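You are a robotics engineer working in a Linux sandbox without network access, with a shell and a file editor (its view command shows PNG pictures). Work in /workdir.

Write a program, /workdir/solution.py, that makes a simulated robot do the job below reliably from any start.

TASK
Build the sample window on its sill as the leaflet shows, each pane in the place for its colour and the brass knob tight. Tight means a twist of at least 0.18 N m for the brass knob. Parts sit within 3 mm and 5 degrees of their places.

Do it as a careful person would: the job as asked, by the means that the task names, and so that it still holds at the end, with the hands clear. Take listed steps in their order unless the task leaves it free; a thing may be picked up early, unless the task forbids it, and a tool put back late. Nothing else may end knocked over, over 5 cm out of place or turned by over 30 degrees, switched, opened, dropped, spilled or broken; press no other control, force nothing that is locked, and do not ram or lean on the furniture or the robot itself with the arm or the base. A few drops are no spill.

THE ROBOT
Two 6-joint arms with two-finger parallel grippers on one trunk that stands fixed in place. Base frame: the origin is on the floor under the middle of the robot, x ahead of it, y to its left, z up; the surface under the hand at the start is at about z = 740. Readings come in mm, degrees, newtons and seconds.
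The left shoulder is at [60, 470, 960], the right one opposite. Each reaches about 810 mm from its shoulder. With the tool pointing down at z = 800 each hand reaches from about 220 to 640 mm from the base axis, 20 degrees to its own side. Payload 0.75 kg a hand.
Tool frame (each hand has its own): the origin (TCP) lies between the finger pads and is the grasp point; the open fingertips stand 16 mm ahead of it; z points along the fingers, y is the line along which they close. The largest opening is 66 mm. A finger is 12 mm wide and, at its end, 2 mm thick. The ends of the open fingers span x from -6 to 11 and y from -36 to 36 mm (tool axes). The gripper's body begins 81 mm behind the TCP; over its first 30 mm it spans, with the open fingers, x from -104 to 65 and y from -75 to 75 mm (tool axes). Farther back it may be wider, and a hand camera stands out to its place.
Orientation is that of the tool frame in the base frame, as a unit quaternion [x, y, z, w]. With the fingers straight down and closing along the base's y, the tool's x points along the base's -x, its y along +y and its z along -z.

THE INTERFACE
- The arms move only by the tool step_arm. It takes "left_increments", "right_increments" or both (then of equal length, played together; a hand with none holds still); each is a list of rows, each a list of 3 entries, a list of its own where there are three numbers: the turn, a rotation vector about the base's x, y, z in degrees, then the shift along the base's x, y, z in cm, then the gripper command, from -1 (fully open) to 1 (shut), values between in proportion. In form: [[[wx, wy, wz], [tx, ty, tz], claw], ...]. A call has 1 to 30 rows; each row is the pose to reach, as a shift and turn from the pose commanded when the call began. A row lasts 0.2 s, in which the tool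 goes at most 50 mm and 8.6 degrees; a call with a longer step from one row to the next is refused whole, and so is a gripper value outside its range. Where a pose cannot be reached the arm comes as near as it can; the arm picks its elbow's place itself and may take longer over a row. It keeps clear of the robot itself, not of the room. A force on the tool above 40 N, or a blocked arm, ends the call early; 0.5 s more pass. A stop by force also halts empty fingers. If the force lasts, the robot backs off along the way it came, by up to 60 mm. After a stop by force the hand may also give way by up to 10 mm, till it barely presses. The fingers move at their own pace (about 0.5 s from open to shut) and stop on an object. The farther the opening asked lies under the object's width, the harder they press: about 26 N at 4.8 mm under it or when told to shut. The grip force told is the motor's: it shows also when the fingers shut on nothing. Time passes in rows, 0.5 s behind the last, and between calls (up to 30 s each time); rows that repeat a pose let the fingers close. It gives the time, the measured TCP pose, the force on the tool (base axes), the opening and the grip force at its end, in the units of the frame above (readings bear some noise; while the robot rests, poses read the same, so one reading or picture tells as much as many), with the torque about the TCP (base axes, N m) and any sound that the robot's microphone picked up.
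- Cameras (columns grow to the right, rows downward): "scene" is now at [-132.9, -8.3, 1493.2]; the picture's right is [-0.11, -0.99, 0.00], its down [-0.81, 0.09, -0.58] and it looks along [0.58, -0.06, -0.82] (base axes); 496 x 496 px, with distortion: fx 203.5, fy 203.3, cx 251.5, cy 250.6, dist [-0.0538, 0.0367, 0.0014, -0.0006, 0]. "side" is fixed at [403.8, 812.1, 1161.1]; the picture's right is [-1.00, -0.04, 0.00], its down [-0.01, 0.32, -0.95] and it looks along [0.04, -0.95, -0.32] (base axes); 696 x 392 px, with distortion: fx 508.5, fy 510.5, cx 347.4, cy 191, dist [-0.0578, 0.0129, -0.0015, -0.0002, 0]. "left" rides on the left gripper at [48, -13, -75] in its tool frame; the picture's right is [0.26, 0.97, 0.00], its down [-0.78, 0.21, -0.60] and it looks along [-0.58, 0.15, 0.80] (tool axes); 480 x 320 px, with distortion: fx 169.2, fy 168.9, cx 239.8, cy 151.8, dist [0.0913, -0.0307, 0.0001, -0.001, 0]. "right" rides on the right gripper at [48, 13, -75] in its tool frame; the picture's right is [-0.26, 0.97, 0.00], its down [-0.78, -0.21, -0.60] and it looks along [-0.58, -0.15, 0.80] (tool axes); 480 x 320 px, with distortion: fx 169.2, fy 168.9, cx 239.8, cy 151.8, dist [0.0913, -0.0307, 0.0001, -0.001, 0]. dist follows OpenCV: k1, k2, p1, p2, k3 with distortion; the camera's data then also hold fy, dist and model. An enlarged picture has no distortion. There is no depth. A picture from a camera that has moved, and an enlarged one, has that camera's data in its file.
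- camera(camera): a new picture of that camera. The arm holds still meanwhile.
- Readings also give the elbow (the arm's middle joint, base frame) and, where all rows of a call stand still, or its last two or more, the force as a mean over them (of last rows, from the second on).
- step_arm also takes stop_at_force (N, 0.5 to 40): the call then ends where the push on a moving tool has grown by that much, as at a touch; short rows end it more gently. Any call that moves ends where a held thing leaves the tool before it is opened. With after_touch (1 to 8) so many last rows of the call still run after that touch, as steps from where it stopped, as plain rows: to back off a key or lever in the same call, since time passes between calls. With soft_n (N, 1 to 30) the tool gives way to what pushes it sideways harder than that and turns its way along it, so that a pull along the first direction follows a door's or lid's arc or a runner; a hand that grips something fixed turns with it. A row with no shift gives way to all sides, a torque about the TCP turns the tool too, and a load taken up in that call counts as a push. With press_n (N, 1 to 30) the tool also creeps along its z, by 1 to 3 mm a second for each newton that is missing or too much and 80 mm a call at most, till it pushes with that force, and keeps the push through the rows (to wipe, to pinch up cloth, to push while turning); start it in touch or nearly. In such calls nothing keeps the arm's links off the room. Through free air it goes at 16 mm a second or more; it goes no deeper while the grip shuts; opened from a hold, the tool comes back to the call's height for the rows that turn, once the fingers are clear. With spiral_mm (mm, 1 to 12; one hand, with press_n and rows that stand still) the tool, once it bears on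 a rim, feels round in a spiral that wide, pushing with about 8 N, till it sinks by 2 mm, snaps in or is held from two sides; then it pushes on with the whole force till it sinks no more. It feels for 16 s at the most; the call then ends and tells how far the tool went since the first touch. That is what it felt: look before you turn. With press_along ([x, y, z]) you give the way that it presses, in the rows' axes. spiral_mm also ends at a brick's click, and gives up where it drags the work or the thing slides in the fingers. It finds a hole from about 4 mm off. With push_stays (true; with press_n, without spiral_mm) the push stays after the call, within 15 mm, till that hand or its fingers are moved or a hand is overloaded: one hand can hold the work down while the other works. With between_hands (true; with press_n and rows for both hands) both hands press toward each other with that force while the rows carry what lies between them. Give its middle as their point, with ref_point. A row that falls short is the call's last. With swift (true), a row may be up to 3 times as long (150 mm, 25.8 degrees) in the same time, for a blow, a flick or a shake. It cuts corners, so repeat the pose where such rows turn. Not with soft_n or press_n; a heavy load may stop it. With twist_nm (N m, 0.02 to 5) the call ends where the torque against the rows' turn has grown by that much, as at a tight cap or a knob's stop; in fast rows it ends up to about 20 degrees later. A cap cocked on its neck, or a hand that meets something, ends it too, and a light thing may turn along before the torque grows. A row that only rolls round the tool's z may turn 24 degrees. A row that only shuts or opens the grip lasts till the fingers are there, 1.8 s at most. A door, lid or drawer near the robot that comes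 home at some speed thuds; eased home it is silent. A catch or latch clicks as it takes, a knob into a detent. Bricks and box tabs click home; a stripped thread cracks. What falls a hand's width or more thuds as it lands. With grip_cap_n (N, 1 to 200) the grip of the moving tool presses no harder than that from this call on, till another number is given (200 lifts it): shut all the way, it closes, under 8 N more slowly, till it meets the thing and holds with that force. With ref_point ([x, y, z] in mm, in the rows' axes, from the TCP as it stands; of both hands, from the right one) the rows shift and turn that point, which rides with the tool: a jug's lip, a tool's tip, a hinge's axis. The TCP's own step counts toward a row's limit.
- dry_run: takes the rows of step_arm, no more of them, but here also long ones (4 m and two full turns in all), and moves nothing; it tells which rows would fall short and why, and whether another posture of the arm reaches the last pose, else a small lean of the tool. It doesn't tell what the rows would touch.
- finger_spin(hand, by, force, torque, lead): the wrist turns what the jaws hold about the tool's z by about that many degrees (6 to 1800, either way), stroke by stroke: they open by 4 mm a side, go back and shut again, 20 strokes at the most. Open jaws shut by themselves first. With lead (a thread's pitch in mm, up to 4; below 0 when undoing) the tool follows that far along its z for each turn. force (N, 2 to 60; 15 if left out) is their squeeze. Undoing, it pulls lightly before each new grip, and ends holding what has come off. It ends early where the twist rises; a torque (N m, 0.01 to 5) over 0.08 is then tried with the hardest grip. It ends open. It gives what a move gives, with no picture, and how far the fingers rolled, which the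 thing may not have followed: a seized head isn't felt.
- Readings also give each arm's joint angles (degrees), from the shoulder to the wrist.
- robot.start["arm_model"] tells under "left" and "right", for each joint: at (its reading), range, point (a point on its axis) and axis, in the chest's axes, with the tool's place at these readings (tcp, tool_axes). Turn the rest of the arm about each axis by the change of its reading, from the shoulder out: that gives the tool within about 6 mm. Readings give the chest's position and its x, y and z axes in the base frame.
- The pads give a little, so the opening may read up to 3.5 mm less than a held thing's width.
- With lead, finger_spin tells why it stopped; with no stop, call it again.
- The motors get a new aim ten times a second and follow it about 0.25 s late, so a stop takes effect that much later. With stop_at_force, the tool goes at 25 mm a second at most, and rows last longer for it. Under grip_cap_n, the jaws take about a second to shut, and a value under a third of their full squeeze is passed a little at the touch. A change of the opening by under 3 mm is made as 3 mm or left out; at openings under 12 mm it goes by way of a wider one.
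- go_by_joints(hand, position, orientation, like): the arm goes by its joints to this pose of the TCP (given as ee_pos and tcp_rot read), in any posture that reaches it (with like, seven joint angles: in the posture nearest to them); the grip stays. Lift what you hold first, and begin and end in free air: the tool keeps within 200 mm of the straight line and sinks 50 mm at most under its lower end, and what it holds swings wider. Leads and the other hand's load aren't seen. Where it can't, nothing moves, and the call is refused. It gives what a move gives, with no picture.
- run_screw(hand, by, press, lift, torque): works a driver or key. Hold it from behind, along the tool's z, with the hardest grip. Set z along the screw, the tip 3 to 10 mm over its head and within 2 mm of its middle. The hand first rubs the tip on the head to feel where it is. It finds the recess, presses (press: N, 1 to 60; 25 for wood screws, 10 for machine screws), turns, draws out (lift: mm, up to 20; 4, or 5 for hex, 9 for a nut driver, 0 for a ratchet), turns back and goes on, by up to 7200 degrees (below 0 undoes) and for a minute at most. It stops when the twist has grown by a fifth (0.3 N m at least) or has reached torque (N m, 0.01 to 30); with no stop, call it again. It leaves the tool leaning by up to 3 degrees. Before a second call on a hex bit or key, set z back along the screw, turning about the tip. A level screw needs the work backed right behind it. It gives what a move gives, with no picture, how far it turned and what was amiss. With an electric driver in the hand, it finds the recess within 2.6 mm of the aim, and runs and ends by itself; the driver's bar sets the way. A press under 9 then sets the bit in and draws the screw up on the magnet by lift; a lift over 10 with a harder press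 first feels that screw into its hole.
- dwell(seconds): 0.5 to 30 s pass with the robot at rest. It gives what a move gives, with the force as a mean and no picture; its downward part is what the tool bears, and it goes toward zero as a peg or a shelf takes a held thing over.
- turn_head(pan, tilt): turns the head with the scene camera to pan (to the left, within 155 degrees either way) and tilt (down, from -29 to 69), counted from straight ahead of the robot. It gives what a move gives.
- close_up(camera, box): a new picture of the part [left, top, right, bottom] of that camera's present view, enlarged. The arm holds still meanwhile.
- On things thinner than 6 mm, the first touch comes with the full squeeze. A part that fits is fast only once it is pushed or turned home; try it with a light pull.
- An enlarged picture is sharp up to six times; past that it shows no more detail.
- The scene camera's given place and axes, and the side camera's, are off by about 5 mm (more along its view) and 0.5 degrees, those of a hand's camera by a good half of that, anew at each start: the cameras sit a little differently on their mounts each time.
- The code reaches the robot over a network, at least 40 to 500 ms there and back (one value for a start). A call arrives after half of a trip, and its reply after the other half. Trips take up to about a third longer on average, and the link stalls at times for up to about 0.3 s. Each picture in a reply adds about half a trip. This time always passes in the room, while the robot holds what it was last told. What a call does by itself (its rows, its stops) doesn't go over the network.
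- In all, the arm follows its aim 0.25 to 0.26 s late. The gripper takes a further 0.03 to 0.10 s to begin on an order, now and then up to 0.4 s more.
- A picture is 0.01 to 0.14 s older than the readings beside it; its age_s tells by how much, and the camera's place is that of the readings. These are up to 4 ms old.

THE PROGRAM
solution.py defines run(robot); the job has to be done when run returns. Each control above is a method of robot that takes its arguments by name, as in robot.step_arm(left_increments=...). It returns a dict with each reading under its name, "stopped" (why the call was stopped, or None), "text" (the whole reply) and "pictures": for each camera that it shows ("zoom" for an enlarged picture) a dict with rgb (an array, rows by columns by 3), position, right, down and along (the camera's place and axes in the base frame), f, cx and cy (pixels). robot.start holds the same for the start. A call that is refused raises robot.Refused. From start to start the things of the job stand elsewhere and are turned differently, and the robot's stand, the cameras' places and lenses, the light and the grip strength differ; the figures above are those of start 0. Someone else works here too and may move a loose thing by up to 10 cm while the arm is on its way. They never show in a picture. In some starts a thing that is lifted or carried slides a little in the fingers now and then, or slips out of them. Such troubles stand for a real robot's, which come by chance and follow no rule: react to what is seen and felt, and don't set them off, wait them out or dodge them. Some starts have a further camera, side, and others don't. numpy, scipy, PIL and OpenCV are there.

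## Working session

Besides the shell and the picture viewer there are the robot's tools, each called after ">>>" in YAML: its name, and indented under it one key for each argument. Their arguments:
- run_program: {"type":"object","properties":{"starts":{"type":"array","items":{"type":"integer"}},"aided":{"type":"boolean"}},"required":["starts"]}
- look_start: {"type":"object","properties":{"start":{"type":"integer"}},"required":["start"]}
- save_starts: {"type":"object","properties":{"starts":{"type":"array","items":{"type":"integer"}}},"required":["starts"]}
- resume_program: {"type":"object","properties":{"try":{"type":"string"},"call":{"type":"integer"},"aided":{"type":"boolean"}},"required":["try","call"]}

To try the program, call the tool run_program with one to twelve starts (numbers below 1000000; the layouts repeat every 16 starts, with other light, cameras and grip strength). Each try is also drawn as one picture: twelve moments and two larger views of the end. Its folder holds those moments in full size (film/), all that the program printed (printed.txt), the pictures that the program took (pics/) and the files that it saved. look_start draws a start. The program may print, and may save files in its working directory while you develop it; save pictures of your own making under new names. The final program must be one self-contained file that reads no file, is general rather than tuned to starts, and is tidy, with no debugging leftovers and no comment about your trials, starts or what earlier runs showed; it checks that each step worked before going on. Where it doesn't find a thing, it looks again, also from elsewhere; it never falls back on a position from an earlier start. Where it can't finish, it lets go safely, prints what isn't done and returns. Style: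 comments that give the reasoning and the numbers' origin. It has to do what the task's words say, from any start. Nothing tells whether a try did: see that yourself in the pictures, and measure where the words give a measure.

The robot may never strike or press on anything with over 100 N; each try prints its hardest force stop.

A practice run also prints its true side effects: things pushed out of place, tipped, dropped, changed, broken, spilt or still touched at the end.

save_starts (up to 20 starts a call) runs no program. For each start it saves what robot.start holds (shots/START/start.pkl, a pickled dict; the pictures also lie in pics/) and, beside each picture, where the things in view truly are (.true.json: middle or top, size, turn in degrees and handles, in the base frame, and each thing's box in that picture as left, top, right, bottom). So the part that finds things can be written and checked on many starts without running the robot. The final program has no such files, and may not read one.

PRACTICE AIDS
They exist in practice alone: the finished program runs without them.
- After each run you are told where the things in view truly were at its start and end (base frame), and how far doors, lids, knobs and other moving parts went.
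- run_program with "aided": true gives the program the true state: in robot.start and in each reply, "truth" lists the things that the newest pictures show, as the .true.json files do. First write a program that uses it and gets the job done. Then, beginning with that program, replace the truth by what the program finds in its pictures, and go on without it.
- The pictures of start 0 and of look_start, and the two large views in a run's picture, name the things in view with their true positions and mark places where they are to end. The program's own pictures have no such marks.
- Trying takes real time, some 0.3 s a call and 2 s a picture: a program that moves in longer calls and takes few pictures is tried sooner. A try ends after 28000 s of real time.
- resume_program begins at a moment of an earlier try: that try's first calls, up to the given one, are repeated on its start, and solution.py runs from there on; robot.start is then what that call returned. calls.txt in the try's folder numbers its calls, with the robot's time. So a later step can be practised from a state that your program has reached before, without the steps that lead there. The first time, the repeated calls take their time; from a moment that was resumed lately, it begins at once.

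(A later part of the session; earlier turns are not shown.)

```bash
cd /workdir && ls -la . src dev && wc -l src/*.py dev/*.py && cat src/a_base.py src/b_shapes.py
```

```text
.:
total 320
drwxr-xr-x  9 agent agent   4096 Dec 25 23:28 .
drwxr-xr-x 22 root  root    4096 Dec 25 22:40 ..
drwxr-xr-x  2 agent agent   4096 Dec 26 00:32 __pycache__
drwxr-xr-x  2 agent agent   4096 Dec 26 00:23 dev
drwxr-xr-x  2 agent agent   4096 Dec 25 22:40 pics
drwxr-xr-x 35 agent agent   4096 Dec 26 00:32 runs
drwxr-xr-x 18 agent agent   4096 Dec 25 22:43 shots
-rw-r--r--  1 agent agent 289063 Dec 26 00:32 solution.py
drwxr-xr-x  2 agent agent   4096 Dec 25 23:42 src
drwxr-xr-x  3 agent agent   4096 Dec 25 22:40 start0

dev:
total 96
drwxr-xr-x 2 agent agent 4096 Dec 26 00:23 .
drwxr-xr-x 9 agent agent 4096 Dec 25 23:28 ..
-rw-r--r-- 1 agent agent 3031 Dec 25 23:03 arm0.py
-rwxr-xr-x 1 agent agent  150 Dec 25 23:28 build.sh
-rw-r--r-- 1 agent agent 4752 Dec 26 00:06 devtools.py
-rw-r--r-- 1 agent agent 2599 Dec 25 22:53 geo.py
-rw-r--r-- 1 agent agent 1023 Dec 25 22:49 kin.py
-rw-r--r-- 1 agent agent 2214 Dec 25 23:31 layouts.py
-rw-r--r-- 1 agent agent  452 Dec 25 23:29 lib.py
-rw-r--r-- 1 agent agent  235 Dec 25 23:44 looks.py
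-rwxr-xr-x 1 agent agent  428 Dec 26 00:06 mk.sh
-rw-r--r-- 1 agent agent  625 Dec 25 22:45 mont.py
-rw-r--r-- 1 agent agent 3189 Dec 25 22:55 off.py
-rwxr-xr-x 1 agent agent   82 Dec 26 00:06 p.sh
-rw-r--r-- 1 agent agent 2033 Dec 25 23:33 plantest.py
-rw-r--r-- 1 agent agent 1210 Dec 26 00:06 t_a.py
-rw-r--r-- 1 agent agent 1513 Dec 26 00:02 t_b.py
-rw-r--r-- 1 agent agent 2619 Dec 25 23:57 t_c.py
-rw-r--r-- 1 agent agent 2710 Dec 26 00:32 t_k.py
-rw-r--r-- 1 agent agent 1076 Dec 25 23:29 t_survey.py
-rw-r--r-- 1 agent agent 8189 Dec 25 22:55 vis0.py
-rw-r--r-- 1 agent agent 1951 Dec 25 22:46 x0.py

src:
total 88
drwxr-xr-x 2 agent agent  4096 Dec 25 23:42 .
drwxr-xr-x 9 agent agent  4096 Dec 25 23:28 ..
-rw-r--r-- 1 agent agent  4568 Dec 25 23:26 a_base.py
-rw-r--r-- 1 agent agent  7250 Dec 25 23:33 b_shapes.py
-rw-r--r-- 1 agent agent 10174 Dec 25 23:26 c_edges.py
-rw-r--r-- 1 agent agent  9683 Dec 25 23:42 d_world.py
-rw-r--r-- 1 agent agent  9763 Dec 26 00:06 e_rig.py
-rw-r--r-- 1 agent agent 17394 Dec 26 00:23 g_plan.py
-rw-r--r-- 1 agent agent  7238 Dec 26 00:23 h_job.py
   142 src/a_base.py
   137 src/b_shapes.py
   183 src/c_edges.py
   182 src/d_world.py
   186 src/e_rig.py
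   319 src/g_plan.py
   155 src/h_job.py
    47 dev/arm0.py
    64 dev/devtools.py
    30 dev/geo.py
    23 dev/kin.py
    27 dev/layouts.py
     7 dev/lib.py
     4 dev/looks.py
    13 dev/mont.py
    46 dev/off.py
    27 dev/plantest.py
    20 dev/t_a.py
    24 dev/t_b.py
    35 dev/t_c.py
    35 dev/t_k.py
    18 dev/t_survey.py
   146 dev/vis0.py
    34 dev/x0.py
  1904 total
"""Builds the sample window: posts, lower panes, bars, upper panes, head rail, knob.

The parts fit within about half a millimetre, but the arms are soft and lie degrees away from
their readings. So one filter estimates the errors of arms and cameras together with the pose of
every part, from the parts' edges in close-ups, and each move is aimed through that estimate.
Lengths are mm and angles radians unless a name or comment says degrees.
"""
import itertools

import cv2
import numpy as np
from scipy import ndimage
from scipy.spatial import ConvexHull
from scipy.spatial.transform import Rotation

# ---------------------------------------------------------------- rigid motions

DEG = np.pi / 180


def norm(v, axis=None):
    return np.linalg.norm(v, axis=axis)


def unit(v):
    return np.asarray(v, float) / norm(v)


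def frame(place=(0, 0, 0), axes=None):
    pose = np.eye(4)
    pose[:3, 3] = place
    if axes is not None:
        pose[:3, :3] = axes
    return pose


def turn(axis, angle):
    pose = np.eye(4)
    i, j = {'x': (1, 2), 'y': (2, 0), 'z': (0, 1)}[axis]
    pose[i, i] = pose[j, j] = np.cos(angle)
    pose[j, i] = np.sin(angle)
    pose[i, j] = -pose[j, i]
    return pose


def inv(pose):
    return frame(-pose[:3, :3].T @ pose[:3, 3], pose[:3, :3].T)


def apply(pose, points):
    return np.asarray(points, float) @ pose[:3, :3].T + pose[:3, 3]


def raised(pose, height):
    return frame((0, 0, height)) @ pose


def backed(pose, distance):
    return pose @ frame((0, 0, -distance))


def nudge(step):
    """The pose for a shift and a rotation vector."""
    return frame(step[:3], cv2.Rodrigues(np.array(step[3:], float))[0])


def gap(a, b):
    """Shift and rotation vector from pose a to pose b, in a's axes."""
    d = inv(a) @ b
    return np.r_[d[:3, 3], Rotation.from_matrix(d[:3, :3]).as_rotvec()]


def adjoint(pose):
    """Maps a small motion in the pose's own axes to the same motion about the base origin."""
    out = np.zeros((6, 6))
    out[:3, :3] = out[3:, 3:] = pose[:3, :3]
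    out[:3, 3:] = np.cross(pose[:3, 3], pose[:3, :3].T).T
    return out


def spread(shift, degrees):
    """Six standard deviations from a shift and an angle, each one number or three."""
    return np.r_[np.ones(3) * shift, np.ones(3) * degrees * DEG]


# ---------------------------------------------------------------- the arms' kinematics

# Link lengths and ranges are those of robot.start["arm_model"]; its third joint is fixed.
SIDES = {'left': 1, 'right': -1}
OTHER = {'left': 'right', 'right': 'left'}
UPPER_ARM, FOREARM, HAND = (59.55, 0, 300), 300, 199.74
LOWEST = np.radians([-175, -104, 2, -175, -105, -175])
HIGHEST = np.radians([175, 70, 178, 175, 126, 175])
JOINT_AXES = 'zyyzyz'
JOINT_STEPS = [frame(p) for p in ((0, 0, 0), (0, 0, 0), UPPER_ARM, (0, 0, FOREARM), (0, 0, 0), (0, 0, 0))]
TOOL_STEP = frame((0, 0, HAND))


def shoulder(hand):
    return np.array([60, 470 * SIDES[hand], 960.])


def chain(hand, q):
    """The frames behind each of the six joints, then the tool's."""
    pose, frames = frame(shoulder(hand)), []
    for step, axis, angle in zip(JOINT_STEPS, JOINT_AXES, q):
        pose = pose @ step @ turn(axis, angle)
        frames.append(pose)
    return frames + [pose @ TOOL_STEP]


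def forward(hand, q):
    return chain(hand, q)[-1]


def inverse(hand, pose):
    """Joint angles for a tool pose (elbow up, wrist not flipped), or None if it is too far."""
    wrist = pose[:3, 3] - HAND * pose[:3, 2] - shoulder(hand)
    upper, skew = norm(UPPER_ARM), np.arctan2(UPPER_ARM[0], UPPER_ARM[2])
    cosine = (wrist @ wrist - upper ** 2 - FOREARM ** 2) / (2 * upper * FOREARM)
    if abs(cosine) > 1:
        return None
    bend, waist = np.arccos(cosine), np.arctan2(wrist[1], wrist[0])
    lift = (np.arctan2(np.hypot(*wrist[:2]), wrist[2]) - skew
            - np.arctan2(FOREARM * np.sin(bend), upper + FOREARM * cosine))
    r = (turn('z', waist) @ turn('y', lift + bend + skew)).T @ pose
    return np.array([waist, lift, bend + skew, np.arctan2(r[1, 2], r[0, 2]),
                     np.arccos(np.clip(r[2, 2], -1, 1)), np.arctan2(r[2, 1], -r[2, 0])])


def joint_room(q):
    """Angle left to the nearest end of a range, the stretched elbow or the straight wrist."""
    if q is None:
        return -1
    return min((q - LOWEST).min(), (HIGHEST - q).min(), q[2] - 18 * DEG, q[4] - 8 * DEG)


def pointing(place, heading, tilt):
    """A tool pose that leans by tilt from straight down toward the heading."""
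    return frame(place) @ turn('z', heading) @ turn('y', np.pi - tilt)


# ---------------------------------------------------------------- shapes

TABLE = 740
# Rough colours under even light; only the steps between neighbouring colours are compared.
COLOURS = {'table': (105, 103, 105), 'wood': (160, 110, 68), 'white': (215, 207, 203),
           'dark': (42, 42, 45), 'hole': (70, 45, 28), 'brass': (190, 150, 60),
           'robot': (45, 43, 43), 'finger': (40, 38, 38), 'unknown': (120, 115, 105),
           'bronze': (120, 65, 40), 'green': (50, 140, 70), 'frosted': (205, 200, 205),
           'blue': (50, 85, 180)}
OPACITY = {'bronze': .5, 'green': .5, 'frosted': .75, 'blue': .55}


class Solid:
    """A convex piece of one material, with its face planes and edges."""

    def __init__(self, corners, stuff):
        self.corners, self.stuff = np.array(corners, float), stuff
        hull = ConvexHull(self.corners)
        _, first = np.unique(np.round(hull.equations, 4) + 0., axis=0, return_index=True)
        self.planes = hull.equations[np.sort(first)]
        on = (np.abs(self.corners @ self.planes[:, :3].T + self.planes[:, 3]) < 1e-3).astype(int)
        self.edges = np.argwhere(np.triu(on @ on.T >= 2, 1))
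        low, high = self.corners.min(0), self.corners.max(0)
        self.middle, self.half = (low + high) / 2, (high - low) / 2


def box(xs, ys, zs, stuff):
    return Solid(list(itertools.product(xs, ys, zs)), stuff)


def loft(sections, stuff):
    """A solid through rectangles, each given as (x range, y range, z)."""
    return Solid([(x, y, z) for xs, ys, z in sections for x in xs for y in ys], stuff)


def lathe(x, profile, stuff, sides=16):
    """A round solid about the vertical through x, from (radius, z) pairs."""
    mean = 2 / (1 + np.cos(np.pi / sides))
    return Solid([(x + mean * r * np.cos(a), mean * r * np.sin(a), z)
                  for r, z in profile for a in np.arange(sides) * 2 * np.pi / sides], stuff)


def pm(size, middle=0):
    return middle - size, middle + size


# The parts' sizes were measured in close-ups. In every part x runs along the window's width,
# y through it and z up; a post's origin is its shoulder, the sill's and the blocks' their top.
PITCH, POST, TENON, GROOVE = 124, 147, 22, 3.15
DOWEL, STUD = 14, 30


def post(core, top):
    return [box(pm(13), (GROOVE, 12), (0, POST), 'white'), box(pm(13), (-12, -GROOVE), (0, POST), 'white'),
            box(core, pm(GROOVE), (0, POST), 'white'), top,
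            loft([(pm(6), pm(7.5), 0), (pm(6), pm(7.5), 2 - TENON), (pm(4), pm(5.5), -TENON)], 'wood')]


SHAPES = {
    'sill': [box(pm(170), pm(50), (-30, -27), 'dark'), box(pm(165), pm(45), (-27, 0), 'wood'),
             box(pm(PITCH), pm(GROOVE), (-1, .02), 'hole')]
    + [box(pm(6.5, x), pm(8), (-1, .02), 'hole') for x in (-PITCH, 0, PITCH)],
    'post block': [box(pm(40), pm(105), (-28, 0), 'wood')],
    'pane block': [box(pm(65), pm(100), (-20, 0), 'wood')]
    + [box(pm(58), pm(3, y), (-1, .02), 'hole') for y in (-75, -25, 25, 75)],
    'stile': post((-13, 6), lathe(0, [(4, POST), (4, POST + DOWEL - 2.7), (2.3, POST + DOWEL)], 'wood')),
    'mullion': post(pm(6), lathe(0, [(3, POST), (3, POST + STUD)], 'brass')),
    'bar': [box(pm(48.3), (3, 10), pm(8), 'white'), box(pm(48.3), (-10, -3), pm(8), 'white'),
            box(pm(48.3), pm(3), pm(4.5), 'white'),
            box((48.3, 55.5), pm(2.5), pm(4.5), 'wood'), box((-55.5, -48.3), pm(2.5), pm(4.5), 'wood')],
    'rail': [box(pm(145), pm(14), pm(9), 'white')]
    + [lathe(x, [(r, 8), (r, 9.02)], 'hole', 8) for x, r in ((-PITCH, 4.45), (0, 3.6), (PITCH, 4.45))],
    'knob': [lathe(0, [(10, 0), (10, 7.5)], 'brass'), lathe(0, [(13.7, 7.5), (13.7, 21.6), (10.8, 23.5)], 'brass')],
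    'leaflet': [loft([(pm(210), (-96, -92), 0), (pm(210), (88, 92), 265)], 'white')],
}
for tint in OPACITY:
    SHAPES[tint] = [loft([(pm(53), pm(2.5), -36), (pm(55.5), pm(2.5), -33.5),
                          (pm(55.5), pm(2.5), 33.5), (pm(53), pm(2.5), 36)], tint)]
TABLE_TOP = box((200, 900), pm(750), (700, TABLE), 'table')
DECK = box((-300, 160), pm(700), (700, 900), 'robot')

# The gripper in its tool frame, measured in pictures of it; a finger's y counts from its pad.
FINGER_TIP = [((-4.2, 5.85), (-.3, 1.1), 16), ((-18.5, 14), (3.6, 19.4), -25)]
FINGER_ROOT = [((-20, 15), (3.6, 20), -25), ((-28, 26), (4, 26), -36), ((-26, 22), (5, 27), -48),
               ((-20, 20), (7, 27), -72)]
FINGER_BOXES = [((-6, 7), (0, 3.5), (11, 16)), ((-8.5, 8.5), (0, 6.5), (4, 11)), ((-12, 10.5), (0, 11), (-6, 4)),
                ((-16, 13), (2, 16), (-16, -6)), ((-20, 16), (3, 20), (-26, -16)),
                ((-28, 27), (4, 27), (-48, -26)), ((-21, 21), (6, 27), (-72, -48))]
HAND_BODY = [box((-35, 28), pm(76), (-95, -69), 'robot'), box((-40, 25), pm(26), (-135, -95), 'robot'),
             box(pm(35), pm(35), (-225, -135), 'robot'), box((-112, -35), pm(26), (-137, -87), 'robot')]
LENS_BOX = {hand: box((25, 68), pm(16, -15 * side), (-98, -70), 'robot') for hand, side in SIDES.items()}
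ARM_LINKS = {1: box((-30, 80), pm(32), (0, 320), 'robot'), 2: box(pm(32), pm(32), (-30, FOREARM), 'robot')}
FINGER_SOLIDS = [loft(FINGER_TIP, 'finger'), loft(FINGER_ROOT, 'robot')]
FINGER_BLOCKS = [box(*b, 'robot') for b in FINGER_BOXES]


def fingers(tool, opening, solids):
    """(pose, solid) of both fingers; the second is the mirror image of the first."""
    pad = frame((0, opening / 2, 0))
    return [(pose, s) for pose in (tool @ pad, tool @ np.diag([1., -1, 1, 1]) @ pad) for s in solids]


class Boxes:
    """Oriented boxes, for clearance tests."""

    def __init__(self, middle, axes, half):
        self.middle, self.axes, self.half = middle, axes, half

    @classmethod
    def of(cls, pieces):
        pieces = [(pose, s) for pose, s in pieces if s.stuff != 'hole']
        return cls(np.array([apply(pose, s.middle) for pose, s in pieces]).reshape(-1, 3),
                   np.array([pose[:3, :3] for pose, _ in pieces]).reshape(-1, 3, 3),
                   np.array([s.half for _, s in pieces]).reshape(-1, 3))

    def at(self, pose):
        return Boxes(apply(pose, self.middle), pose[:3, :3] @ self.axes, self.half)

    def __add__(self, other):
        return Boxes(*(np.concatenate([getattr(self, k), getattr(other, k)]) for k in ('middle', 'axes', 'half')))

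    def clearance(self, other, enough=40):
        """A lower bound of the distance (separating axes), negative if they overlap."""
        offset = other.middle[None] - self.middle[:, None]
        outside = np.abs(np.einsum('abi,bij->abj', offset, other.axes)) - other.half
        i, j = np.nonzero(norm(np.maximum(outside, 0), 2) - norm(self.half, 1)[:, None] < enough)
        if not len(i):
            return enough
        a, b = self.axes[i].transpose(0, 2, 1), other.axes[j].transpose(0, 2, 1)
        u, v = a[:, :, None], b[:, None]
        across = (u[..., [1, 2, 0]] * v[..., [2, 0, 1]] - u[..., [2, 0, 1]] * v[..., [1, 2, 0]]).reshape(-1, 9, 3)
        ways = np.concatenate([a, b, across / np.maximum(norm(across, 2), 1e-3)[..., None]], 1)
        apart = (np.abs(ways @ offset[i, j][..., None]) - np.abs(ways @ self.axes[i]) @ self.half[i][..., None]
                 - np.abs(ways @ other.axes[j]) @ other.half[j][..., None])
        return min(enough, apart.max(1).min())
```

```bash
cd /workdir && cat src/c_edges.py src/d_world.py
```

```text
# ---------------------------------------------------------------- edges in pictures

def camera_pose(picture):
    axes = np.array([picture['right'], picture['down'], picture['along']]).T
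    return frame(picture['position'], Rotation.from_matrix(axes).as_matrix())


def project(picture, camera, points):
    seen = apply(inv(camera), points)
    return seen[..., :2] / np.maximum(seen[..., 2:], 1e-3) * picture['f'] + [picture['cx'], picture['cy']]


def rays(picture, camera, pixels):
    flat = (pixels - [picture['cx'], picture['cy']]) / picture['f']
    ways = np.c_[flat, np.ones(len(flat))] @ camera[:3, :3].T
    return ways / norm(ways, 1)[:, None]


def cast(scene, eye, ways):
    """Traces rays through (name, pose, solid) pieces.

    Gives depth, piece and normal of the first hit, the colour seen, and the first opaque piece.
    """
    count = len(ways)
    depth, piece, normal = np.full((2, count), np.inf), np.full((2, count), -1), np.zeros((2, count, 3))
    for k, (_, pose, solid) in enumerate(scene):
        centre = apply(pose, solid.middle) - eye
        near = np.flatnonzero(centre @ centre - (ways @ centre) ** 2 < solid.half @ solid.half)
        if not len(near):
            continue
        faces = solid.planes[:, :3] @ pose[:3, :3].T
        slant = ways[near] @ faces.T
        slant[np.abs(slant) < 1e-12] = 1e-12
        along = -(solid.planes[:, 3] + faces @ (eye - pose[:3, 3])) / slant
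        entries = np.where(slant < 0, along, -np.inf)
        entry, layer = entries.max(1), int(solid.stuff in OPACITY)
        hit = (entry < np.where(slant > 0, along, np.inf).min(1)) & (entry > 0) & (entry < depth[layer, near])
        i = near[hit]
        depth[layer, i], piece[layer, i], normal[layer, i] = entry[hit], k, faces[entries.argmax(1)[hit]]
    glass = depth[1] < depth[0]
    colours = np.array([COLOURS[s.stuff] for _, _, s in scene] + [COLOURS['unknown']], float)
    cover = (np.array([OPACITY.get(s.stuff, 1) for _, _, s in scene] + [0])[piece[1]] * glass)[:, None]
    colour = colours[piece[0]] * (.74 + .26 * normal[0, :, 2:]) * (1 - cover) + .85 * cover * colours[piece[1]]
    first = glass.astype(int), np.arange(count)
    return depth[first], piece[first], normal[first], colour, piece[0]


def edge_points(picture, camera, scene, names, spacing=7):
    """Points on the named things' edges, spacing pixels apart: place, direction, piece, edge."""
    size, found = np.array(picture['rgb'].shape[1::-1]), [np.zeros((0, 8))]
    for k, (name, pose, solid) in enumerate(scene):
        if name not in names:
            continue
        corners = apply(pose, solid.corners)
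        depth, pixels = apply(inv(camera), corners)[:, 2], project(picture, camera, corners)
        if depth.max() < 10 or depth.min() > 10 and ((pixels.max(0) < 0) | (pixels.min(0) > size)).any():
            continue
        for e, (a, b) in enumerate(solid.edges):
            length = norm(pixels[a] - pixels[b])
            if length < 2.5:
                continue
            n = int(np.clip(length / spacing, 1, 300))
            t = (np.arange(n) + .5) / n
            if min(depth[a], depth[b]) > 10:
                t = t * depth[a] / (t * depth[a] + (1 - t) * depth[b])
            line = corners[b] - corners[a]
            found.append(np.c_[corners[a] + t[:, None] * line, np.tile([*unit(line), k, e], (n, 1))])
    found = np.vstack(found)
    pixels = project(picture, camera, found[:, :3])
    ahead = apply(inv(camera), found[:, :3])[:, 2] > 15
    return found[ahead & (pixels > 5).all(1) & (pixels < size - 6).all(1)]


def visible_edges(picture, camera, scene, names):
    """Those edge points that should show, with their pixel, normal and expected colour step."""
    found = edge_points(picture, camera, scene, names)
    points, own, eye = found[:, :3], found[:, 6].astype(int), camera[:3, 3]
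    pixels = project(picture, camera, points)
    along = project(picture, camera, points + .1 * found[:, 3:6]) - pixels
    across = along[:, ::-1] * [1, -1] / (norm(along, 1)[:, None] + 1e-12)
    # Four rays across each point tell what lies on both sides, and whether that is wide enough.
    probes = np.vstack([pixels + k * across for k in (-2.5, -.3, .3, 2.5)])
    depth, piece, normal, colour, behind = (a.reshape(4, len(points), *a.shape[1:])
                                            for a in cast(scene, eye, rays(picture, camera, probes)))
    distance = norm(points - eye, 1)
    close = .5 + 6 * distance / picture['f']
    labels = {}
    surface = np.array([labels.setdefault((n, s.stuff), len(labels)) for n, _, s in scene] + [-1])[piece]
    stuffs = np.array([s.stuff for _, _, s in scene] + ['unknown'])
    facing = (normal[:-1] * normal[1:]).sum(2)
    same = surface[1] == surface[2]
    jump = np.abs(np.minimum(depth[1], 1e5) - np.minimum(depth[2], 1e5)) > 2 * close
    shows = (((piece[1:3] == own) & (np.abs(depth[1:3] - distance) < close)).any(0)
             & (depth[1:3].min(0) > distance - close) & (surface[0] == surface[1]) & (surface[2] == surface[3])
             & (~same | ((facing[1] < .75) | jump) & (facing[0] > .9) & (facing[2] > .9) & (stuffs[own] != 'finger'))
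             & ~(stuffs[piece] == 'robot').any(0))
    edges = dict(point=points, pixel=pixels, across=across, piece=own, line=own * 1000 + found[:, 7],
                 step=np.log(colour[3] / colour[0]), vague=(stuffs[behind] == 'unknown').any(0))
    return {k: v[shows] for k, v in edges.items()}


# Log colour as brightness, red against blue, and green against both.
OPPONENTS = np.array([[1, 1, 1], [1.5, 0, -1.5], [-1, 2, -1]]).T / 3


def edge_matches(picture, edges, doubt, keep=5):
    """The likeliest picture edges across each point (doubt: pixels): offsets and weights."""
    reach = int(np.clip(3 * doubt.max() + 2, 5, 70))
    steps = np.arange(-reach - 3, reach + 4.)
    line = edges['pixel'][:, None] + steps[:, None] * edges['across'][:, None]
    along, image, profile = edges['across'][:, None, ::-1] * [1, -1], picture['rgb'].astype(np.float32), 0
    for k in range(-2, 3):
        at = (line + k * along).astype(np.float32)
        profile += cv2.remap(image, at[..., 0], at[..., 1], cv2.INTER_LINEAR, borderMode=cv2.BORDER_REPLICATE) / 5
    slope = norm(profile[:, 3:-1] - profile[:, 1:-3], 2)
    before, here, after = slope[:, :-2], slope[:, 1:-1], slope[:, 2:]
    offset = steps[3:-3] + .5 * (before - after) / np.minimum(before - 2 * here + after, -1e-6)
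    log = np.log(profile + 6)
    step = (log[:, 5:-1] + log[:, 6:] - log[:, 1:-5] - log[:, :-6]) / 2 @ OPPONENTS
    expected = (edges['step'] @ OPPONENTS)[:, None]
    # Shading changes brightness much more than hue; an unknown background leaves both open.
    width = ([.25, .06, .04] + [.25, .35, .35] * np.abs(expected) + edges['vague'][:, None, None] * [.6, .4, .3])
    contrast = norm(step * [1, 2, 2], 2)
    weight = ((here > before) & (here >= after)) * np.exp(-.5 * (((step - expected) / width) ** 2).sum(2))
    weight *= contrast ** 2 / (contrast ** 2 + .08 ** 2) * here ** 2 / (here ** 2 + 8 ** 2)
    best = np.argsort(-weight * np.exp(-.5 * (steps[3:-3] / (2 * doubt[:, None] + 3)) ** 2), 1)[:, :keep]
    return np.take_along_axis(offset, best, 1), np.take_along_axis(weight, best, 1)


def edge_slopes(picture, camera, edges):
    """How far each point moves across its edge (pixels) per small motion about the base origin."""
    seen, across = apply(inv(camera), edges['point']), edges['across']
    push = np.c_[across, -(across * seen[:, :2]).sum(1) / seen[:, 2]] * picture['f'] / seen[:, 2:] @ camera[:3, :3].T
    return np.c_[push, np.cross(edges['point'], push)]


class EdgeFit:
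    """Robust fit of a state with unit prior to edge points that each have several matches."""
    STRAY = .03  # weight of the guess that none of a point's matches is its edge

    def __init__(self, slopes, offsets, weights, share, noise, prior):
        self.slopes, self.offsets, self.weights = slopes, offsets, weights
        self.share, self.noise, self.prior = share, noise, prior

    def likeness(self, moved, width, rows=slice(None)):
        return self.weights[rows] * np.exp(-.5 * ((moved[..., None] - self.offsets[rows]) / width[:, None]) ** 2)

    def merit(self, moved, width, rows=slice(None)):
        return (self.share[rows] * np.log1p(self.likeness(moved, width, rows).sum(-1) / self.STRAY)).sum(-1)

    def value(self, state):
        return self.merit(self.slopes @ state, 1.5 * self.noise) - .5 * norm(state - self.prior) ** 2

    def settle(self, state, blurs):
        """Reweighted least squares from coarse to fine: state, information, matched share."""
        for blur in blurs:
            width = np.hypot(self.noise, blur)
            trust = self.likeness(self.slopes @ state, width)
            trust /= trust.sum(1, keepdims=True) + self.STRAY
            gain = self.share / width ** 2
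            information = np.eye(len(state)) + (self.slopes.T * gain * trust.sum(1)) @ self.slopes
            state = np.linalg.solve(information, self.prior + self.slopes.T @ (gain * (trust * self.offsets).sum(1)))
        return state, information, trust.sum(1)

    def solve(self, groups, rng):
        """Settles from where it stands, then from random starts within each group of directions."""
        best = self.settle(np.zeros(len(self.prior)), (2, 1.4, 1, .5, 0, 0))
        for ways in groups:
            slopes = self.slopes @ ways
            doubt = norm(slopes, 1)
            rows = rng.permutation(np.flatnonzero(doubt > 1.5))[:250]
            if len(rows) < 5:
                continue
            start, tries = best[0], rng.normal(size=(1200, ways.shape[1])) * rng.uniform(.3, 1.5, (1200, 1))
            merits = self.merit(self.slopes[rows] @ start + tries @ slopes[rows].T,
                                np.hypot(self.noise, .25 * doubt)[rows], rows) - .5 * (tries ** 2).sum(1)
            for k in np.argsort(-merits)[:5]:
                found = self.settle(start + ways @ tries[k], [b * doubt for b in (.25, .18, .12, .07, .04, .02, 0, 0)])
                if self.value(found[0]) > self.value(best[0]):
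                    best = found
        return best


# ---------------------------------------------------------------- the estimate of robot and parts

# Errors of one arm and their size before any picture: where it stands, its joints' zeros, their
# give under gravity, their play (which changes with each move), and its camera's seat.
ARM_ERRORS = {'base': spread(4, .5), 'zero': np.full(6, 1.5 * DEG), 'flex': np.full(6, .4 * DEG),
              'play': np.full(6, .08 * DEG), 'mount': spread(3, .4)}
PARTS = {'sill': 'sill', 'post block': 'post block', 'pane block': 'pane block', 'mullion': 'mullion',
         'near stile': 'stile', 'far stile': 'stile', 'first bar': 'bar', 'second bar': 'bar',
         'rail': 'rail', 'knob': 'knob', 'leaflet': 'leaflet', **{tint: tint for tint in OPACITY}}


class World:
    """A Kalman filter over the robot's errors and the parts' poses.

    A part's pose is kept relative to its carrier: the table (None), a hand or another part.
    """

    def __init__(self):
        sizes = {'scene': spread(4, .5)}
        sizes.update({(hand, k): v for hand in SIDES for k, v in ARM_ERRORS.items()})
        self.errors = {key: np.zeros(6) for key in sizes}
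        sizes.update({name: spread(1, 1) for name in PARTS})
        self.slot = {key: slice(6 * i, 6 * i + 6) for i, key in enumerate(sizes)}
        self.cov = np.diag(np.concatenate(list(sizes.values())) ** 2)
        self.carrier, self.relative = {}, {}
        self.joints, self.opening, self.mount, self.scene_camera = {}, {}, {}, None
        self.furniture = [('table', np.eye(4), TABLE_TOP), ('deck', np.eye(4), DECK)]
        self.rng = np.random.default_rng(0)

    def bent_chain(self, hand, q):
        """The arm's true frames at these readings, the joints' motions and gravity's levers."""
        frames = chain(hand, q)
        axes = np.array([f[:3, 'xyz'.index(a)] for f, a in zip(frames, JOINT_AXES)])
        pivots = np.array([f[:3, 3] for f in frames[:6]])
        levers = np.cross(axes, backed(frames[6], HAND / 2)[:3, 3] - pivots)[:, 2] / 500
        e = {k: self.errors[hand, k] for k in ARM_ERRORS}
        stand = frame(shoulder(hand)) @ nudge(e['base']) @ frame(-shoulder(hand))
        frames = [stand @ f for f in chain(hand, q + e['zero'] + e['play'] + e['flex'] * levers)]
        return frames, np.c_[np.cross(pivots, axes), axes].T, levers

    def locate(self, name, joints=None):
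        """Pose of a hand or part, and its motion about the base origin per change of the state."""
        if name is None:
            return np.eye(4), np.zeros((6, len(self.cov)))
        if name in SIDES:
            frames, motions, levers = self.bent_chain(name, (joints or self.joints)[name])
            slopes = np.zeros((6, len(self.cov)))
            slopes[:, self.slot[name, 'base']] = adjoint(frame(shoulder(name)))
            slopes[:, self.slot[name, 'zero']] = slopes[:, self.slot[name, 'play']] = motions
            slopes[:, self.slot[name, 'flex']] = motions * levers
            return frames[6], slopes
        pose, slopes = self.locate(self.carrier[name], joints)
        pose = pose @ self.relative[name]
        slopes[:, self.slot[name]] += adjoint(pose)
        return pose, slopes

    def camera(self, camera, joints=None):
        if camera == 'scene':
            key, (pose, slopes) = 'scene', self.locate(None)
            pose = self.scene_camera
        else:
            key, (pose, slopes) = (camera, 'mount'), self.locate(camera, joints)
            pose = pose @ self.mount[camera]
        pose = pose @ nudge(self.errors[key])
        slopes[:, self.slot[key]] += adjoint(pose)
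        return pose, slopes

    def pose(self, name):
        return self.locate(name)[0]

    def doubt(self, name, against):
        """Standard deviations of a part's pose relative to another, in its own axes."""
        pose, slopes = self.locate(name)
        slopes = adjoint(inv(pose)) @ (slopes - self.locate(against)[1])
        return np.sqrt(np.diag(slopes @ self.cov @ slopes.T))

    def readings_for(self, hand, pose):
        """The joint readings at which the tool truly has this pose, or None."""
        q = inverse(hand, pose)
        for _ in range(4):
            if q is None:
                break
            q = inverse(hand, pose @ inv(self.bent_chain(hand, q)[0][6]) @ forward(hand, q))
        return q

    def put(self, name, carrier, relative, sizes):
        """Starts a part's estimate afresh."""
        self.carrier[name], self.relative[name] = carrier, relative
        self.cov[self.slot[name]] = self.cov[:, self.slot[name]] = 0
        self.loosen(name, sizes)

    def forget(self, name):
        self.carrier.pop(name, None)
        self.relative.pop(name, None)

    def loosen(self, name, sizes, about=np.eye(4)):
        """Adds doubt to a part's pose, about and along the axes of a frame in the part."""
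        root = adjoint(about) * sizes
        self.cov[self.slot[name], self.slot[name]] += root @ root.T

    def hand_to(self, name, carrier):
        """Changes a part's carrier and keeps what is known of its pose."""
        (pose, slopes), (base, base_slopes) = self.locate(name), self.locate(carrier)
        change = np.eye(len(self.cov))
        change[self.slot[name]] = adjoint(inv(pose)) @ (slopes - base_slopes)
        self.cov = change @ self.cov @ change.T
        self.carrier[name], self.relative[name] = carrier, inv(base) @ pose
        self.loosen(name, spread(.02, .01))

    def moved(self, hand, q):
        """Takes new joint readings; the farther the arm went, the less is known of its play."""
        if hand in self.joints:
            kept, slot = np.exp(-np.abs(q - self.joints[hand]).max() / (30 * DEG)), self.slot[hand, 'play']
            self.errors[hand, 'play'] *= kept
            self.cov[slot] *= kept
            self.cov[:, slot] *= kept
            self.cov[slot, slot] += np.diag(ARM_ERRORS['play'] ** 2 * (1 - kept ** 2))
        self.joints[hand] = q

    def held(self, hand):
        return next((name for name, carrier in self.carrier.items() if carrier == hand), None)

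    def pieces(self, names, joints=None):
        poses = {name: self.locate(name, joints)[0] for name in names}
        return [(name, pose, s) for name, pose in poses.items() for s in SHAPES[PARTS[name]]]

    def scene(self, picture):
        """All that a picture may show, as (name, pose, solid)."""
        scene = self.furniture + self.pieces(self.carrier, picture['joints'])
        for hand in SIDES:
            frames = self.bent_chain(hand, picture['joints'][hand])[0]
            own = hand == picture['camera']
            scene += [(hand if own and s.stuff == 'finger' else 'robot', pose, s)
                      for pose, s in fingers(frames[6], picture['opening'][hand], FINGER_SOLIDS)]
            if not own:
                scene += [('robot', frames[6], s) for s in HAND_BODY + [LENS_BOX[hand]]]
                scene += [('robot', frames[k], s) for k, s in ARM_LINKS.items()]
        return scene

    def measure(self, picture, names, root):
        """One picture's edge points as rows of the fit; root spans the present doubt."""
        camera, camera_slopes = self.camera(picture['camera'], picture['joints'])
        scene = self.scene(picture)
        edges = visible_edges(picture, camera, scene, names)
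        if not len(edges['point']):
            return None
        owners, push = np.array([name for name, _, _ in scene])[edges['piece']], edge_slopes(picture, camera, edges)
        slopes = -push @ camera_slopes
        for name in set(owners):
            slopes[owners == name] += push[owners == name] @ self.locate(name, picture['joints'])[1]
        # Points of one line share its error; the shapes themselves are good to some 0.15 mm.
        _, line, count = np.unique(edges['line'], return_inverse=True, return_counts=True)
        noise = np.hypot(.6, np.where(owners == picture['camera'], .6, .15) * norm(push[:, :3], 1))
        return (slopes, *edge_matches(picture, edges, norm(slopes @ root, 1)), count[line] ** -.5, noise, owners)

    def absorb(self, pictures, names=None):
        """Fits the state to the pictures. Gives, per part, its edge points and the share matched."""
        names = set(self.carrier) - {'leaflet'} | set(SIDES) if names is None else set(names)
        root = np.linalg.cholesky(self.cov)
        unroot, total, doubt = np.linalg.inv(root), np.zeros(len(root)), root
        groups = [np.linalg.qr((self.camera(c)[1] @ root).T)[0] for c in sorted({p['camera'] for p in pictures})]
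        groups += [np.linalg.qr(unroot[:, self.slot[name]])[0] for name in self.carrier if name in names]
        for attempt in range(6):
            rows = [r for r in (self.measure(p, names, doubt) for p in pictures) if r]
            if not rows:
                return {}
            slopes, offsets, weights, share, noise, owners = (np.concatenate(c) for c in zip(*rows))
            fit = EdgeFit(slopes @ root, offsets, weights, share, noise, -total)
            step, information, matched = fit.solve(groups if attempt == 0 else [], self.rng)
            total += step
            change = root @ step
            for key in self.errors:
                self.errors[key] = self.errors[key] + change[self.slot[key]]
            for name in self.relative:
                self.relative[name] = self.relative[name] @ nudge(change[self.slot[name]])
            doubt = root @ np.linalg.cholesky(np.linalg.inv(information))
            if np.percentile(np.abs(fit.slopes @ step), 98) < 1.5:
                break
        self.cov = doubt @ doubt.T
        return {name: ((owners == name).sum(), matched[owners == name].mean()) for name in map(str, set(owners))}
```

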